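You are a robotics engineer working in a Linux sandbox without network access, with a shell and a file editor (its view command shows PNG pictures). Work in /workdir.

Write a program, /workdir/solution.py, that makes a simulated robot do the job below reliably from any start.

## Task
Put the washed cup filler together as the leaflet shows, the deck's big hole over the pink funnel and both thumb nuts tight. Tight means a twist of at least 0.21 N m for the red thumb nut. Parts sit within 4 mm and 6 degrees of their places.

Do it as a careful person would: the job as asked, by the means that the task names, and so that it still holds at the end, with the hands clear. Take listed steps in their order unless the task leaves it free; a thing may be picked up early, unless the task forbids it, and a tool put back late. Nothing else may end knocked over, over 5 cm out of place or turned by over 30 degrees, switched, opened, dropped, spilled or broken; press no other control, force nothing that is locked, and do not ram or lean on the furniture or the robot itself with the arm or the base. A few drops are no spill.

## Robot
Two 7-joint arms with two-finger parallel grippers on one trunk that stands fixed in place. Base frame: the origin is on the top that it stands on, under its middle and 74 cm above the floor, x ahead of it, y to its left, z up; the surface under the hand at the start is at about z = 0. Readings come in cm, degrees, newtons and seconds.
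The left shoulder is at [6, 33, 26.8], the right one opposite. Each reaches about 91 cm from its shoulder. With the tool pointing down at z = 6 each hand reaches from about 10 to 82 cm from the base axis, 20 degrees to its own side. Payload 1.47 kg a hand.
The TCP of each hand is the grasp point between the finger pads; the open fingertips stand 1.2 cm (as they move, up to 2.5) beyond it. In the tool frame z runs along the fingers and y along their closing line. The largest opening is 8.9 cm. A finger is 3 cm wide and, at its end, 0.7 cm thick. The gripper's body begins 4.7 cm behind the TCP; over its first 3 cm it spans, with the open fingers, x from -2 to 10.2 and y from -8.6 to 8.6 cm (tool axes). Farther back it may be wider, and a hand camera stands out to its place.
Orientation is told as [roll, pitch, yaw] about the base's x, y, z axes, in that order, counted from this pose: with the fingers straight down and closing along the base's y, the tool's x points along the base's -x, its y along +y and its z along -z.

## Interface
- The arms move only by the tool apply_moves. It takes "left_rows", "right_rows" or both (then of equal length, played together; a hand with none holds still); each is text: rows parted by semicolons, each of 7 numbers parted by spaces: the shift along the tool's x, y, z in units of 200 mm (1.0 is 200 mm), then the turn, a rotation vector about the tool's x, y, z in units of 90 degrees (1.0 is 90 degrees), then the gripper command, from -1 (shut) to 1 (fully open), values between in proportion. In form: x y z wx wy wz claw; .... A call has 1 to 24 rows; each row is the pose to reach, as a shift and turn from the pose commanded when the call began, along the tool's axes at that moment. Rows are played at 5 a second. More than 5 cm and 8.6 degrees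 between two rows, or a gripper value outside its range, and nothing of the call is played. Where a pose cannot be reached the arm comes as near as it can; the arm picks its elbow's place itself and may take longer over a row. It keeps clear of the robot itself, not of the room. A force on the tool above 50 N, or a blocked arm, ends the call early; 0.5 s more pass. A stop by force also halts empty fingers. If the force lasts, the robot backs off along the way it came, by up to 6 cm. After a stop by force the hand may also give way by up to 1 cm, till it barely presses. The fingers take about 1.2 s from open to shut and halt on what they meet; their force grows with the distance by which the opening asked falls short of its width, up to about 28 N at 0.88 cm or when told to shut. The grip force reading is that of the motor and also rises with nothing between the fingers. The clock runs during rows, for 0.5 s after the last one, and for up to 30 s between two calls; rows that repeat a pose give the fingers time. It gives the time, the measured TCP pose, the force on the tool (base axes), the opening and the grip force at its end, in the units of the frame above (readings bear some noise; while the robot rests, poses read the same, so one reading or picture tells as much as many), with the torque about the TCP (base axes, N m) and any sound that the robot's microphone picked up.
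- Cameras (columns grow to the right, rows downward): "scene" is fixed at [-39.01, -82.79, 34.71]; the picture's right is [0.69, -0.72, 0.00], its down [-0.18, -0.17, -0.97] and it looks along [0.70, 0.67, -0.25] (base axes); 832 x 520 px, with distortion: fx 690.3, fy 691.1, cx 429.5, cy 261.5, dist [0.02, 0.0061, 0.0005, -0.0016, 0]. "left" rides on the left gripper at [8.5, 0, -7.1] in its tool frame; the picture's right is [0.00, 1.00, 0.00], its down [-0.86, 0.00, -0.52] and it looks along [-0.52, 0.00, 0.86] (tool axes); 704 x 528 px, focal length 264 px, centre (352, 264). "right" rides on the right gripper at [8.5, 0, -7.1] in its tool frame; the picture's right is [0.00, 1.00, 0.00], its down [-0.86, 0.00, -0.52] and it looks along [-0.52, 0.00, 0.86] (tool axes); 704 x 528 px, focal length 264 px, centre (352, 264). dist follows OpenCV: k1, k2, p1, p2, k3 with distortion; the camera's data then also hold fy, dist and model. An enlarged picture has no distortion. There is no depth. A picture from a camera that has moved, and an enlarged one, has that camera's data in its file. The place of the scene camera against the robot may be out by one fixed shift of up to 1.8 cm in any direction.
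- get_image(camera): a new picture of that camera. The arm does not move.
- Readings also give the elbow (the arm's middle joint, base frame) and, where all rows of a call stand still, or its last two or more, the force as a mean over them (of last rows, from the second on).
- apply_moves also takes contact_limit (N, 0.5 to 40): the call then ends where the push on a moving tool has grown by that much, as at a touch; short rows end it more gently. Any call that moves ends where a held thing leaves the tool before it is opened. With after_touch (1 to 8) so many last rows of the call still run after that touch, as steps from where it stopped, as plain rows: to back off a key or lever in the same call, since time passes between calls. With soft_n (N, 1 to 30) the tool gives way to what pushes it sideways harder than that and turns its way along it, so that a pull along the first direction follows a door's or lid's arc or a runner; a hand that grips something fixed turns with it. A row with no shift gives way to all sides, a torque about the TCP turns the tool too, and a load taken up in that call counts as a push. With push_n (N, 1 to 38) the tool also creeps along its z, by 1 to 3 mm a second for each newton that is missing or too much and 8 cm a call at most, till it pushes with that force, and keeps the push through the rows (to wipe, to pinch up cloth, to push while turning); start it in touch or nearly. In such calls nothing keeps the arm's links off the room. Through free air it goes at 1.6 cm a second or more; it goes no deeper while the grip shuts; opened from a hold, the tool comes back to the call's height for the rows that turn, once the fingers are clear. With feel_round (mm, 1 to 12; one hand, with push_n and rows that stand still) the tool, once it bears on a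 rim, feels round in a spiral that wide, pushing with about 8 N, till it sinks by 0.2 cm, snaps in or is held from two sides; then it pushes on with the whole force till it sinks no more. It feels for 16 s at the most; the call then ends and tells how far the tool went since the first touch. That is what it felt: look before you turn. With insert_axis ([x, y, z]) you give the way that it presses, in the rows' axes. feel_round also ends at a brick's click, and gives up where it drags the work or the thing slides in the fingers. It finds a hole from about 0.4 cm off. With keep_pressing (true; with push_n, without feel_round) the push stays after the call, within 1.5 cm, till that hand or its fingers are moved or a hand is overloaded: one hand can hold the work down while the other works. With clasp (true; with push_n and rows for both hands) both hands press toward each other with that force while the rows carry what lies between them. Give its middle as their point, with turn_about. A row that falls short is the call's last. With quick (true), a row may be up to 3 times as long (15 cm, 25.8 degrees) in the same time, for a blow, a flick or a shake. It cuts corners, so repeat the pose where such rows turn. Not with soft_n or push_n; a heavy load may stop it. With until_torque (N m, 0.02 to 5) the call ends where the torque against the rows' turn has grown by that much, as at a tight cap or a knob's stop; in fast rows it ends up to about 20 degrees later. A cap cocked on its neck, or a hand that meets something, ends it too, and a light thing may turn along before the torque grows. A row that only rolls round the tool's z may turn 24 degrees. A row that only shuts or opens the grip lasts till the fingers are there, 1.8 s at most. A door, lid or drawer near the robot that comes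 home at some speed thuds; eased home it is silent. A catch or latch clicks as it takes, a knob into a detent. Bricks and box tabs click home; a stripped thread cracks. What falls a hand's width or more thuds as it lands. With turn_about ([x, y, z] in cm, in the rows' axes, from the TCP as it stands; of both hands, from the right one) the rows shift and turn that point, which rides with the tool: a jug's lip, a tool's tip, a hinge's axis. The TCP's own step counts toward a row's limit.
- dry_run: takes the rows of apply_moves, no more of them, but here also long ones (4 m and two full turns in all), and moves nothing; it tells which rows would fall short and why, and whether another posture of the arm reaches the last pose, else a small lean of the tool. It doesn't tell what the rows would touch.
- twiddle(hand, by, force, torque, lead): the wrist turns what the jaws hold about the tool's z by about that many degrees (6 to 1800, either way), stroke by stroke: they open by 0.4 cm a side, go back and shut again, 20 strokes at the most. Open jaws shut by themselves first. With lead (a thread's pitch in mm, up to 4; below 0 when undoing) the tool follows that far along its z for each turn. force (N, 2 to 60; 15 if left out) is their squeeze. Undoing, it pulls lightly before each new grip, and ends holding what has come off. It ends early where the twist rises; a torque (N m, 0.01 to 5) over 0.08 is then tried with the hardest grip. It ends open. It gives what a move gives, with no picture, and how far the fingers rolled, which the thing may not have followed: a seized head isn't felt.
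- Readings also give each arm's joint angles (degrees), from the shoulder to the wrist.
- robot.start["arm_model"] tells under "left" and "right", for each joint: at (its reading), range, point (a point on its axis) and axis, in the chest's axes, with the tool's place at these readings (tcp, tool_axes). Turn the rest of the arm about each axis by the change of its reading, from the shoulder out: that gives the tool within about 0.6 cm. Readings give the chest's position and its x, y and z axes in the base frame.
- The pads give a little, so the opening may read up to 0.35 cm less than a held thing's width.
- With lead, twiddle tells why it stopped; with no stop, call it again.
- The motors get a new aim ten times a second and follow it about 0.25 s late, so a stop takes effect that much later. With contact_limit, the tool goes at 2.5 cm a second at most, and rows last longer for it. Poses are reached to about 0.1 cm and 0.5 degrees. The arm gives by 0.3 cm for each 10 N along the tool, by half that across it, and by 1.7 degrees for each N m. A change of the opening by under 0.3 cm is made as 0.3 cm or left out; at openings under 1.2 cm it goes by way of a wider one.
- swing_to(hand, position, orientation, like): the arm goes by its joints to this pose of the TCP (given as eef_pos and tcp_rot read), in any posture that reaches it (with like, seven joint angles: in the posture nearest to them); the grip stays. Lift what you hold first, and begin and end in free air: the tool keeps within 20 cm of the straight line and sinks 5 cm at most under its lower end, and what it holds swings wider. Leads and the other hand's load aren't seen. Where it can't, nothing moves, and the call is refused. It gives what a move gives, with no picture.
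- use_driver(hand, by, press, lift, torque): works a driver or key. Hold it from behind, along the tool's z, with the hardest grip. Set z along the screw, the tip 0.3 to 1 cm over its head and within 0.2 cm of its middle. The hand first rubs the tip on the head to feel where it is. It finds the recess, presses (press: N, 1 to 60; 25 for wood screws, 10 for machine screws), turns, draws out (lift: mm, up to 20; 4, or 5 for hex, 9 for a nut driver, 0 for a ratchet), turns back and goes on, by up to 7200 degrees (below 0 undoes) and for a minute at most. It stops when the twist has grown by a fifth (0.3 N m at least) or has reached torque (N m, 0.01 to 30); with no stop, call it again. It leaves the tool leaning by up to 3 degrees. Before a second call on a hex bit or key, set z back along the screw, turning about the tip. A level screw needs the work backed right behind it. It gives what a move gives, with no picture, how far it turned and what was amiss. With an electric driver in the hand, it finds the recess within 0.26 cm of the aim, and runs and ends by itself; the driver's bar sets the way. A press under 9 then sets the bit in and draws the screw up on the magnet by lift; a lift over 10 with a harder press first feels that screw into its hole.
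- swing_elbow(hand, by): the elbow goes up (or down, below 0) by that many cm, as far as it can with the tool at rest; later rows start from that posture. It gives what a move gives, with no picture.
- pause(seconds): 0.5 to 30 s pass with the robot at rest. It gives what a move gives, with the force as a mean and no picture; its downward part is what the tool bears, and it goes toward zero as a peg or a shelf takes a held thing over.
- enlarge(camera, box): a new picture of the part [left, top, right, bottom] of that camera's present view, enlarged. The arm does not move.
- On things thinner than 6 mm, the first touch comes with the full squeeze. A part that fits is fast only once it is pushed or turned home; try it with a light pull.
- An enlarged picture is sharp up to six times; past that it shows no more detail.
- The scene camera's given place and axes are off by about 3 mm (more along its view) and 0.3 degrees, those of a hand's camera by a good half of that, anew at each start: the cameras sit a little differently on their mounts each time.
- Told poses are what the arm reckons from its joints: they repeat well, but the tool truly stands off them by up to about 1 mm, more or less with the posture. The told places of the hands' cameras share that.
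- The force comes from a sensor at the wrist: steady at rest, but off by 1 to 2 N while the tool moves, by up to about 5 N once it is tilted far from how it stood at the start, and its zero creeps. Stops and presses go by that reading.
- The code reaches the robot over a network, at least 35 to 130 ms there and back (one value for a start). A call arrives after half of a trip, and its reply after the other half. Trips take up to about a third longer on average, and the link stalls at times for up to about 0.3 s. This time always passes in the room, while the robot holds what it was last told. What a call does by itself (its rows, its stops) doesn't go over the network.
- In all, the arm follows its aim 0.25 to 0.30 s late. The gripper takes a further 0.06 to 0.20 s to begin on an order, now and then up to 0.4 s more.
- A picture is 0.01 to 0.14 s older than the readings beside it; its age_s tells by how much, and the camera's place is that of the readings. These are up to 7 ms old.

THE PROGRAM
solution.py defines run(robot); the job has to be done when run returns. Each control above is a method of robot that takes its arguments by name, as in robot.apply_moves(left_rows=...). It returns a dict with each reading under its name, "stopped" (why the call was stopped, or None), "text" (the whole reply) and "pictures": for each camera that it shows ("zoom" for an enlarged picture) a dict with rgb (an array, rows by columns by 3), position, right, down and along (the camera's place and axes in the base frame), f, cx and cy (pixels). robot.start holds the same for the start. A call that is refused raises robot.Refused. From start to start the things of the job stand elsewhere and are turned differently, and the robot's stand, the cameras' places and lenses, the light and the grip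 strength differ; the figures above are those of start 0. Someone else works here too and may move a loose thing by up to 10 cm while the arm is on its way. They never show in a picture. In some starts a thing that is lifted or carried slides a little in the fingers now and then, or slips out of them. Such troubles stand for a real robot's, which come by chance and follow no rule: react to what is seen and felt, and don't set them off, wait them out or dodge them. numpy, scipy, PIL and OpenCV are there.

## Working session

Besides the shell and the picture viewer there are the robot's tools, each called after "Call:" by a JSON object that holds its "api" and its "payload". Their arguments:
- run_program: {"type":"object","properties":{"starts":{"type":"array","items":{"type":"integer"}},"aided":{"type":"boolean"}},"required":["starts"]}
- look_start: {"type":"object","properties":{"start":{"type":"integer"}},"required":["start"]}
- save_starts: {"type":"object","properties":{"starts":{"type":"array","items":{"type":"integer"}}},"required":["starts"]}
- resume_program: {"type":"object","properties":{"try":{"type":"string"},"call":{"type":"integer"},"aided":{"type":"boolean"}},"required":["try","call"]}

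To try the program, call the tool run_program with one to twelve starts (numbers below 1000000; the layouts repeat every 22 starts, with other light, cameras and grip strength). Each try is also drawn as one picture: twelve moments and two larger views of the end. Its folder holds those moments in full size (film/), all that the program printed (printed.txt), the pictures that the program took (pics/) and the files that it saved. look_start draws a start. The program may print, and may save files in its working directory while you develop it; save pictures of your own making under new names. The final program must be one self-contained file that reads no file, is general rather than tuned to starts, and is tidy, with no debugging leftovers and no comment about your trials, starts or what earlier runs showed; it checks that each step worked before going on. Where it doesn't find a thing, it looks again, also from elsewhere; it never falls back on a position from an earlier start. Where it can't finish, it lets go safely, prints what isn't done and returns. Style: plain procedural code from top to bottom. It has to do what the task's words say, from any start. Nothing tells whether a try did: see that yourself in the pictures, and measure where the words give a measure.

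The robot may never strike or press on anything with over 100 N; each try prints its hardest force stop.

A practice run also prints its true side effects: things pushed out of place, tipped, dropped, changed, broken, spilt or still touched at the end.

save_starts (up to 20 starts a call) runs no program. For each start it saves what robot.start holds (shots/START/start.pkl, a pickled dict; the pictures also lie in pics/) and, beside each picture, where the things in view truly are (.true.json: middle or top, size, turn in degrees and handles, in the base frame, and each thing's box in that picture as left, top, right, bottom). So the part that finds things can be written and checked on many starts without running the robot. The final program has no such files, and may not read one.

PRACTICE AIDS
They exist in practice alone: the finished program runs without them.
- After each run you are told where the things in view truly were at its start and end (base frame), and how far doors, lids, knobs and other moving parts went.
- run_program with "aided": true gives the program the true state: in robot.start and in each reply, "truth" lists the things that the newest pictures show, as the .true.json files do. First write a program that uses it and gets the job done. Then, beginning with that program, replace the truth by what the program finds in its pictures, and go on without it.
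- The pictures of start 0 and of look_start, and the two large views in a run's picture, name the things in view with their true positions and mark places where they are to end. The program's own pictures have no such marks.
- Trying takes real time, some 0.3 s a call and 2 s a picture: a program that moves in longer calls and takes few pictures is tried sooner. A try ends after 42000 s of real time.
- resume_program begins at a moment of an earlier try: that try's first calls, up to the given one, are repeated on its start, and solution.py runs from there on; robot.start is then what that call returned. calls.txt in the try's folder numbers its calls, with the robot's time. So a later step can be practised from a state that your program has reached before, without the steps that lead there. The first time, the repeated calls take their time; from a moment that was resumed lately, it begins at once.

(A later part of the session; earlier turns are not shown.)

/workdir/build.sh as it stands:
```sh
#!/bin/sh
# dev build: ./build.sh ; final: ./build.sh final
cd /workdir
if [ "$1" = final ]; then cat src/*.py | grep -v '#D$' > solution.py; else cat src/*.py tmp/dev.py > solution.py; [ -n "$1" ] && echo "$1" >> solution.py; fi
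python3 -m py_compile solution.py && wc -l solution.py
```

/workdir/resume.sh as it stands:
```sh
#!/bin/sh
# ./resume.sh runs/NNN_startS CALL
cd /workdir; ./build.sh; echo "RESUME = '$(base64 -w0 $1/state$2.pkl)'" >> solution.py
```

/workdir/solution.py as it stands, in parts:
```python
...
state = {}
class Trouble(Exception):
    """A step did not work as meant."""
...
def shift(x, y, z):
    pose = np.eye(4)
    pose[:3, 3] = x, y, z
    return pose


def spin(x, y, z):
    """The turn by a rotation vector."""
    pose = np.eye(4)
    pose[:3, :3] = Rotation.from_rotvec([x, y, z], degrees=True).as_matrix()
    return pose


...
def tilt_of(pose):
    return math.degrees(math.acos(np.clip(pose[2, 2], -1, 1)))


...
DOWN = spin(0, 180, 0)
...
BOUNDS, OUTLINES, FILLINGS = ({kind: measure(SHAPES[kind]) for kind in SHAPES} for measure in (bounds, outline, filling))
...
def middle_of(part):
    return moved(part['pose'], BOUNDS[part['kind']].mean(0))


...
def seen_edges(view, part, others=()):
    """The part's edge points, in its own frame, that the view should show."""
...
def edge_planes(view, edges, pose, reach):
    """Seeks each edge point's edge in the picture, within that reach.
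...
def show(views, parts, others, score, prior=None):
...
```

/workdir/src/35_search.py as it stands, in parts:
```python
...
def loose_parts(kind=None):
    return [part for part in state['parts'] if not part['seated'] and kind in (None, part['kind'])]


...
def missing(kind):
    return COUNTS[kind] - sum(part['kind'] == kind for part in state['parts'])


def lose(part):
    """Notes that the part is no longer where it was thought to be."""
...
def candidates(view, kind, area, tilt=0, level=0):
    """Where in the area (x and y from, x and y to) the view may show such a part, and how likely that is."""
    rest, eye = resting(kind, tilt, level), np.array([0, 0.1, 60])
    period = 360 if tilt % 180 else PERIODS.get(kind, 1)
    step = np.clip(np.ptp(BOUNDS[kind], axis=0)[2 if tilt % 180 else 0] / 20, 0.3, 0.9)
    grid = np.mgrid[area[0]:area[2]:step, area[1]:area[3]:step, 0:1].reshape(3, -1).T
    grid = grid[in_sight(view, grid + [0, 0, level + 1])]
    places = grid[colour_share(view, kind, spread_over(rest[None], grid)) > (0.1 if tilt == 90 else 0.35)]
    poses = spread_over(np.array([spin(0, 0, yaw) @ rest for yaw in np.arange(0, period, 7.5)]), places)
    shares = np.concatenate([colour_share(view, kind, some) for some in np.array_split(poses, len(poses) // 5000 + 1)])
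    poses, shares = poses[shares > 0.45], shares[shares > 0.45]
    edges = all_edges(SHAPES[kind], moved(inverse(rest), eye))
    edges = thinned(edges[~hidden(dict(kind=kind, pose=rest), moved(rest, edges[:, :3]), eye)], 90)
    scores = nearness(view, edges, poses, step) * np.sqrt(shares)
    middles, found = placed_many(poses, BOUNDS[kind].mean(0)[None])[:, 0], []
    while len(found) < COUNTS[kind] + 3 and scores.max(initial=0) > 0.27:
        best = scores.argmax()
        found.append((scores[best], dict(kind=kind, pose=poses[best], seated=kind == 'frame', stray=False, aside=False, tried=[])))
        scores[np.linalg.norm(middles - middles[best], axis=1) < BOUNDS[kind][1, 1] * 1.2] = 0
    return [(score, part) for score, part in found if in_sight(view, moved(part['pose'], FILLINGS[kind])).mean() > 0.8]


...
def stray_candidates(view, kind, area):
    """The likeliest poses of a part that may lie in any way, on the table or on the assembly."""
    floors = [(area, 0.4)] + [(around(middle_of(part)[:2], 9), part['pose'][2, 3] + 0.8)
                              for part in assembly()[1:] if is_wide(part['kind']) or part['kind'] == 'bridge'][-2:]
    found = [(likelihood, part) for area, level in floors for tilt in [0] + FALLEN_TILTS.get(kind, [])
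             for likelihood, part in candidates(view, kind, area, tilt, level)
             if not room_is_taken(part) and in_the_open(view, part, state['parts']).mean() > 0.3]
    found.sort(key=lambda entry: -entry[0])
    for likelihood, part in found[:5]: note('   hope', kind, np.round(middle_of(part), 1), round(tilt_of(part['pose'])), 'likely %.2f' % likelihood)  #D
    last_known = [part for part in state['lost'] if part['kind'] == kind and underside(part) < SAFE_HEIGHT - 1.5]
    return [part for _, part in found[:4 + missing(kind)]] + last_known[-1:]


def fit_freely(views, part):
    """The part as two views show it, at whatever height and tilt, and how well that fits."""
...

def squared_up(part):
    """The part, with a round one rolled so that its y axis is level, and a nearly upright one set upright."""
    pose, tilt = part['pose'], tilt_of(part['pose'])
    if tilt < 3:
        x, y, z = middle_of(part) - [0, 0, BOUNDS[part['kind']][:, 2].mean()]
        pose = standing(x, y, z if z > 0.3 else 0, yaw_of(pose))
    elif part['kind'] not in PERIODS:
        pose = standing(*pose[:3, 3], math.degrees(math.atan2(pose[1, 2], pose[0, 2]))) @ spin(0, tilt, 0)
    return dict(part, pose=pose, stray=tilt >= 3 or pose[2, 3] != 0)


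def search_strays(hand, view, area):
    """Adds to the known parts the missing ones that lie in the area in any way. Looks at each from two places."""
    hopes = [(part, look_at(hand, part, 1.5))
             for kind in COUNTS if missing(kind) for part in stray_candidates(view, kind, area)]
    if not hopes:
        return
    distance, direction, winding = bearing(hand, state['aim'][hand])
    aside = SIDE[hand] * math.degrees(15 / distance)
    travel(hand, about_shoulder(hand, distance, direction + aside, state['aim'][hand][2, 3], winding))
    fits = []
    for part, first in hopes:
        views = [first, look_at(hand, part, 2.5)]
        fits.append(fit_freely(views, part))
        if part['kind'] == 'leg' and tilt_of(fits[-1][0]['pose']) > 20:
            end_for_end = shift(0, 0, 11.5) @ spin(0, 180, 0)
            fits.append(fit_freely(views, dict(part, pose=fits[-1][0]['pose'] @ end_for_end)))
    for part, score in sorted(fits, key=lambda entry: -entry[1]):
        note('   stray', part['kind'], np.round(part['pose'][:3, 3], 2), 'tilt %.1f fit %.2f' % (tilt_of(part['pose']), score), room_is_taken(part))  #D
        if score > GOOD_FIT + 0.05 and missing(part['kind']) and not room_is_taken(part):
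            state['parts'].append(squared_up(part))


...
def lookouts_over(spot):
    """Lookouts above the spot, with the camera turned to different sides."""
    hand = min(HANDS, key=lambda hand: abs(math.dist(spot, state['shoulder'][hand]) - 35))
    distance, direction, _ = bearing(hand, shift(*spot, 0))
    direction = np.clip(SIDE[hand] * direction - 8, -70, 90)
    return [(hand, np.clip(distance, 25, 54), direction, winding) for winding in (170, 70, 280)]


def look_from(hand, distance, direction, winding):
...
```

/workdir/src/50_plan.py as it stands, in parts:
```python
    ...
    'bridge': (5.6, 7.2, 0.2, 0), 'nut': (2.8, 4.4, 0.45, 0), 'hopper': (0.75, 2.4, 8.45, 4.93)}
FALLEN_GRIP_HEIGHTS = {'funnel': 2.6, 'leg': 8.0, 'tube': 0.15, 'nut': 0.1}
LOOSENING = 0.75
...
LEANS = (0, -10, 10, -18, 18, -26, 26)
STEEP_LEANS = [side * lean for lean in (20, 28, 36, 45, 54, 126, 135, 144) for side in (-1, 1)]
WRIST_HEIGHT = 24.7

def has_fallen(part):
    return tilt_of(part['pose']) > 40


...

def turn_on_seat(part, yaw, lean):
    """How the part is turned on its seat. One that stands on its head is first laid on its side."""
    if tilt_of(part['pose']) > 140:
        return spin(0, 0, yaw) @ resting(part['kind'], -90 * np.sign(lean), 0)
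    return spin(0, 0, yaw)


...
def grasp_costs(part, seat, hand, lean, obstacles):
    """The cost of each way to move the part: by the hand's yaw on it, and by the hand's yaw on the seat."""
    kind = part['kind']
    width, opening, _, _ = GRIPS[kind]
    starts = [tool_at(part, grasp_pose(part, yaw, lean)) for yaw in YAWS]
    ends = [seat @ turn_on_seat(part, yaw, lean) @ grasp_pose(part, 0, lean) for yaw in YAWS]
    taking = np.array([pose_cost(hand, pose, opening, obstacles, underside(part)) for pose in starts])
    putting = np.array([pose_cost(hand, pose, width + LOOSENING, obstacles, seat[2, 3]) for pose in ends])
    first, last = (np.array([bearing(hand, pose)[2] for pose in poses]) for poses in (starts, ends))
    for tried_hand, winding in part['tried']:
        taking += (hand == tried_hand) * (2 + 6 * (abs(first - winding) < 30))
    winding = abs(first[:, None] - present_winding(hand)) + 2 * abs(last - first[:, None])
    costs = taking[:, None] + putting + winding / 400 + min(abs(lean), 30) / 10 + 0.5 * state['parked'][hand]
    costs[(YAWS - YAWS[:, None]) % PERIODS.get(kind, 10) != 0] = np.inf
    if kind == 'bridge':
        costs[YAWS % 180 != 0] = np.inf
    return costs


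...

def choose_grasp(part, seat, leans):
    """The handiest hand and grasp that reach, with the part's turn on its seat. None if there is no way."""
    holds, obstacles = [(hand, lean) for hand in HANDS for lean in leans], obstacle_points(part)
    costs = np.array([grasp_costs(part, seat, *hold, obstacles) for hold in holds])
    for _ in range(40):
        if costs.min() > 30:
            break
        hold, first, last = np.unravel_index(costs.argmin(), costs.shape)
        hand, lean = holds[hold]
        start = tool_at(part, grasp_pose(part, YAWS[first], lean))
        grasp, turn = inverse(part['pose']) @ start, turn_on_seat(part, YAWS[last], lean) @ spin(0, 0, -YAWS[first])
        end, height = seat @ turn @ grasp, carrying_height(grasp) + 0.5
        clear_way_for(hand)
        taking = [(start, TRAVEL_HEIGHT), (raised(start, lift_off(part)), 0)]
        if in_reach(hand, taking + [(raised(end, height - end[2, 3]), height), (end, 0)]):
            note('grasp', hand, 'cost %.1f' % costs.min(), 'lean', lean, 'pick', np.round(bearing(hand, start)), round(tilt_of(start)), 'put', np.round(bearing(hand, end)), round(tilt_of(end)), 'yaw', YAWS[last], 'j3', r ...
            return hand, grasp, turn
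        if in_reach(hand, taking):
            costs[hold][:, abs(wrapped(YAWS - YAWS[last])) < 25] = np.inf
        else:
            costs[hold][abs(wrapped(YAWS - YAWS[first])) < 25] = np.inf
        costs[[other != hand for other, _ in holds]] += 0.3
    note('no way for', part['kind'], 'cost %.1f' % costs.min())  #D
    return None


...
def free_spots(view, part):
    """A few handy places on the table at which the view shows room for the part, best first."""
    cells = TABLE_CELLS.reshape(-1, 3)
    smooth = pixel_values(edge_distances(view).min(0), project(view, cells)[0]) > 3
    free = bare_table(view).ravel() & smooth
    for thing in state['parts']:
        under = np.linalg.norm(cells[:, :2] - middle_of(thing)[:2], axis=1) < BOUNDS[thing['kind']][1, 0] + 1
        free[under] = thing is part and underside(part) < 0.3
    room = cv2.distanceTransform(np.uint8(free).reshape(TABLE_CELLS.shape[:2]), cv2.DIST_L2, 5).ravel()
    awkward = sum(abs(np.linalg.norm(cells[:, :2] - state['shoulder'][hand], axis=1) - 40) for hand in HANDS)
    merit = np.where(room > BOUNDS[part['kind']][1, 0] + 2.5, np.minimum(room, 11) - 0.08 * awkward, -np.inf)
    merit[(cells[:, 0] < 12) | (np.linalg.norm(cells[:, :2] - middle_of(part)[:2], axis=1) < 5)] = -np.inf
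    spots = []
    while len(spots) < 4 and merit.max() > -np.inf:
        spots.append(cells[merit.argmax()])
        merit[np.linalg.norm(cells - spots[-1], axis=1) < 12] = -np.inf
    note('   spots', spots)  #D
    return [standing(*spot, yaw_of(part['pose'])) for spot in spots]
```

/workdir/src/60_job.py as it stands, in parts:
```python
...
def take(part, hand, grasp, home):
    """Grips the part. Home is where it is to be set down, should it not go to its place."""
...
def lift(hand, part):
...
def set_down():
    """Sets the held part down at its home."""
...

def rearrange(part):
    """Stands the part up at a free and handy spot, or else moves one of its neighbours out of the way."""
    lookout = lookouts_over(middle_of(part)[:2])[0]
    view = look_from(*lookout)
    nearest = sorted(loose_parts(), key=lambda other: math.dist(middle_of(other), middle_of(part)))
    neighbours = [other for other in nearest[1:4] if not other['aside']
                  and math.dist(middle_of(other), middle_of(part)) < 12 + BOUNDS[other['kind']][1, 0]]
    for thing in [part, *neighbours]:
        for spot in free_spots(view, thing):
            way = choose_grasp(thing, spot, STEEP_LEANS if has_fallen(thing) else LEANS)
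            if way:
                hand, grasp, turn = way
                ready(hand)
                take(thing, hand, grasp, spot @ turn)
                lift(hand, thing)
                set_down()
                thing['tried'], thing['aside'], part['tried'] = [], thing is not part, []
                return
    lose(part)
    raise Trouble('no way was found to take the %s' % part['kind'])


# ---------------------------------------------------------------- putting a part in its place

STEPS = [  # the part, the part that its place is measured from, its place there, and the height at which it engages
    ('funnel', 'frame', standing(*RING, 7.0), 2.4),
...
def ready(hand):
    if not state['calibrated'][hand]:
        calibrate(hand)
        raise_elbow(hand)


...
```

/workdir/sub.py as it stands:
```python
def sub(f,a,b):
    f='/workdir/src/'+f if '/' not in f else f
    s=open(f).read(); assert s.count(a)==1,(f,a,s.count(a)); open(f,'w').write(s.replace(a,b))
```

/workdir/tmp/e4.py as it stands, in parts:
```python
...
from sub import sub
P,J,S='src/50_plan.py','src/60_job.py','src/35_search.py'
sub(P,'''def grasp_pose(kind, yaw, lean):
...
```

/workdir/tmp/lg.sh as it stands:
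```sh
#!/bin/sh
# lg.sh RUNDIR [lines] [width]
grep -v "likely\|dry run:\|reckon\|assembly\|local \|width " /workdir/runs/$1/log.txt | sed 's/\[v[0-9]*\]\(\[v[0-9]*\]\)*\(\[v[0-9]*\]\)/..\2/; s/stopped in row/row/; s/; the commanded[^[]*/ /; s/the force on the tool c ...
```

```bash
cd /workdir; cat > tmp/e5.py <<'E'
import sys; sys.path.insert(0,'/workdir')
from sub import sub
P,J,S='src/50_plan.py','src/60_job.py','src/35_search.py'
sub(S,'''        if part['kind'] == 'leg' and tilt_of(fits[-1][0]['pose']) > 20:
            end_for_end = shift(0, 0, 11.5) @ spin(0, 180, 0)
            fits.append(fit_freely(views, dict(part, pose=fits[-1][0]['pose'] @ end_for_end)))
''','''        if part['kind'] == 'leg' and fits[-1][1] and tilt_of(fits[-1][0]['pose']) > 20:
            end_for_end = dict(part, pose=fits[-1][0]['pose'] @ shift(0, 0, 11.5) @ spin(0, 180, 0))
            fits[-1] = max(fits[-1], fit_freely(views, end_for_end), key=lambda entry: peg_shown(views, entry[0]) + entry[1])
''')
sub(S,'''def squared_up''','''def peg_shown(views, leg):
    """The share of the edges of the peg, on the leg's top end, that the views show."""
    pegs = [(view, edges[edges[:, 2] > 11.6]) for view in views for edges in [seen_edges(view, leg, state['parts'])]]
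    return sum(edge_planes(view, edges, leg['pose'], 0.12)[0].mean() for view, edges in pegs if len(edges)) / len(views)


def squared_up''')
sub(S,'''        scores[np.linalg.norm(middles - middles[best], axis=1) < BOUNDS[kind][1, 1] * 1.2] = 0
''','''        scores[np.linalg.norm(middles - middles[best], axis=1) < (0.5 * length if tilt % 180 else 1.2 * BOUNDS[kind][1, 1])] = 0
''')
sub(S,'''    step = np.clip(np.ptp(BOUNDS[kind], axis=0)[2 if tilt % 180 else 0] / 20, 0.3, 0.9)
''','''    length = np.ptp(BOUNDS[kind], axis=0)[2 if tilt % 180 else 0]
    step = np.clip(length / 20, 0.3, 0.9)
''')
sub(S,"found[:4 + missing(kind)]]","found[:3 + missing(kind)]]")
sub(P,"'leg': 8.0,","'leg': 4.3,")
sub(P,'''STEEP_LEANS = [side * lean for lean in (20, 28, 36, 45, 54, 126, 135, 144) for side in (-1, 1)]
''','''STANDING_UP_LEANS = (-28, 28, -36, 36, -45, 45, -54, 54)
LAYING_DOWN_LEANS = (-90, 90, -72, 72, -108, 108, -126, 126, -144, 144)
''')
sub(P,'''def turn_on_seat(part, yaw, lean):
    """How the part is turned on its seat. One that stands on its head is first laid on its side."""
    if tilt_of(part['pose']) > 140:
''','''def turn_on_seat(part, yaw, lean):
    """How the part is turned on its seat. One that is held from the side is laid down."""
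    if lean in LAYING_DOWN_LEANS:
''')
sub(P,"def choose_grasp(part, seat, leans):","def choose_grasp(part, seat, leans, limit=30):")
sub(P,"if costs.min() > 30:","if costs.min() > limit:")
sub(P,"min(abs(lean), 30) / 10 + 0.5","(tilt_of(DOWN) * 0 + min(abs(lean), 30)) / 10 + 0.5") if 0 else None
sub(P,"room > BOUNDS[part['kind']][1, 0] + 2.5,","room > np.ptp(BOUNDS[part['kind']], axis=0).max() / 2 + 2.5,")
s=open(J).read(); a=s.index('def rearrange'); b=s.index('# ---------------------------------------------------------------- putting')
s=s[:a]+'''def rearrange(part):
    """Stands the part up at a free and handy spot, or lays it down there, or else moves a neighbour out of the way."""
    view = look_from(*lookouts_over(middle_of(part)[:2])[0])
    choices = [(part, LEANS, 30)]
    if has_fallen(part):
        choices = [(part, STANDING_UP_LEANS, 17), (part, LAYING_DOWN_LEANS, 30), (part, STANDING_UP_LEANS, 30)]
    nearest = sorted(loose_parts(), key=lambda other: math.dist(middle_of(other), middle_of(part)))
    choices += [(other, LAYING_DOWN_LEANS if has_fallen(other) else LEANS, 30) for other in nearest[1:4]
                if math.dist(middle_of(other), middle_of(part)) < 12 + BOUNDS[other['kind']][1, 0] and not other['aside']]
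    for thing, leans, limit in choices:
        for spot in free_spots(view, thing):
            way = choose_grasp(thing, spot, leans, limit)
            if way:
                hand, grasp, turn = way
                ready(hand)
                take(thing, hand, grasp, spot @ turn)
                lift(hand, thing)
                set_down()
                thing['tried'], thing['aside'], part['tried'] = [], thing is not part, []
                return
    lose(part)
    raise Trouble('no way was found to take the %s' % part['kind'])


'''+s[b:]
open(J,'w').write(s)
E
python3 tmp/e5.py; ./resume.sh runs/023_start8 75; echo "INJECT={4:(0.3,0),5:(0.7,0),6:(0.3,-55),7:(0.3,0),12:(0.5,0),13:(0.3,0),14:(0.3,-60),16:(0.3,-30)}" >> solution.py
```

```text
1682 solution.py
```

Call:
{"api": "resume_program", "payload": {"try": "023_start8", "call": 75}}

```text
start 8: the program ran to its end; ended at 1438 s after 725 calls; force stops 0; side effects: filler cover was dropped, not set down; filler rotor was dropped, not set down; filler hopper was dropped, not set down; filler bridge was dropped, not set down; picture: runs/024_start8/film.png
truly, at the start (base frame, cm): filler frame middle [34.4, -18.0, 9.9], turned -90.0 degrees; filler funnel middle [59.7, 8.6, 2.6], turned -79.0 degrees; filler leg middle [26.4, 23.7, 7.2], turned -116.0 degrees; filler leg middle [30.4, 21.8, 7.2], turned -116.0 degrees; filler leg middle [34.3, 19.8, 7.2], turned -116.0 degrees; filler deck middle [17.1, 1.1, 1.3], turned -82.0 degrees; cup wheel middle [43.3, 2.8, 1.1], turned -82.0 degrees; portion tube middle [16.5, -27.2, 1.4], turned -109.0 degrees; portion tube middle [17.0, -33.8, 1.4], turned -88.0 degrees; portion tube middle [14.3, -46.5, 1.4], turned -99.0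 degrees; portion tube middle [32.1, -31.0, 1.4], turned -76.0 degrees; portion tube middle [28.7, -38.7, 1.4], turned -71.0 degrees; portion tube middle [31.0, -46.0, 1.4], turned -96.0 degrees; cover wheel middle [46.0, -37.6, 1.0], turned -65.0 degrees; hopper bridge middle [29.4, -55.9, 0.5], turned -99.0 degrees; filler hopper middle [49.0, -54.9, 4.9], turned -87.0 degrees
truly, at the end (base frame, cm): filler frame middle [34.4, -18.0, 9.9], turned -90.0 degrees; filler funnel middle [27.7, -18.0, 9.6], turned -119.0 degrees; filler leg middle [29.8, -12.6, 7.0], turned -156.0 degrees; filler leg middle [39.1, -18.0, 7.0], turned -146.0 degrees; filler leg middle [29.8, -23.3, 7.0], turned -132.0 degrees; filler deck middle [32.9, -18.0, 13.8], turned -89.0 degrees; cup wheel middle [32.8, -17.9, 14.2], turned -90.0 degrees; portion tube middle [30.2, -22.5, 14.6], turned -80.0 degrees; portion tube middle [35.3, -22.4, 14.6], turned -67.0 degrees; portion tube middle [27.5, -18.0, 14.6], turned 2.0 degrees; portion tube middle [35.3, -13.4, 14.6], turned 147.0 degrees; portion tube middle [30.2, -13.4, 14.6], turned -21.0 degrees; portion tube middle [38.1, -17.9, 14.6], turned 77.0 degrees; cover wheel middle [32.8, -17.9, 16.3], turned -30.0 degrees; hopper bridge middle [38.1, -17.9, 18.0], turned -90.0 degrees; filler hopper middle [38.1, -17.9, 21.2], turned -123.0 degrees
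Step 5: injected drop.
Step 6: injected drop.
Step 7: injected drop.
Step 8: injected drop.
Step 8: the right arm did not get where it was sent (stopped in row 24 (right hand): the arm was blocked; the commanded pose is now the measured one).
Step 13: injected drop.
Step 14: injected drop.
Step 15: injected drop.
Step 17: injected drop.
```

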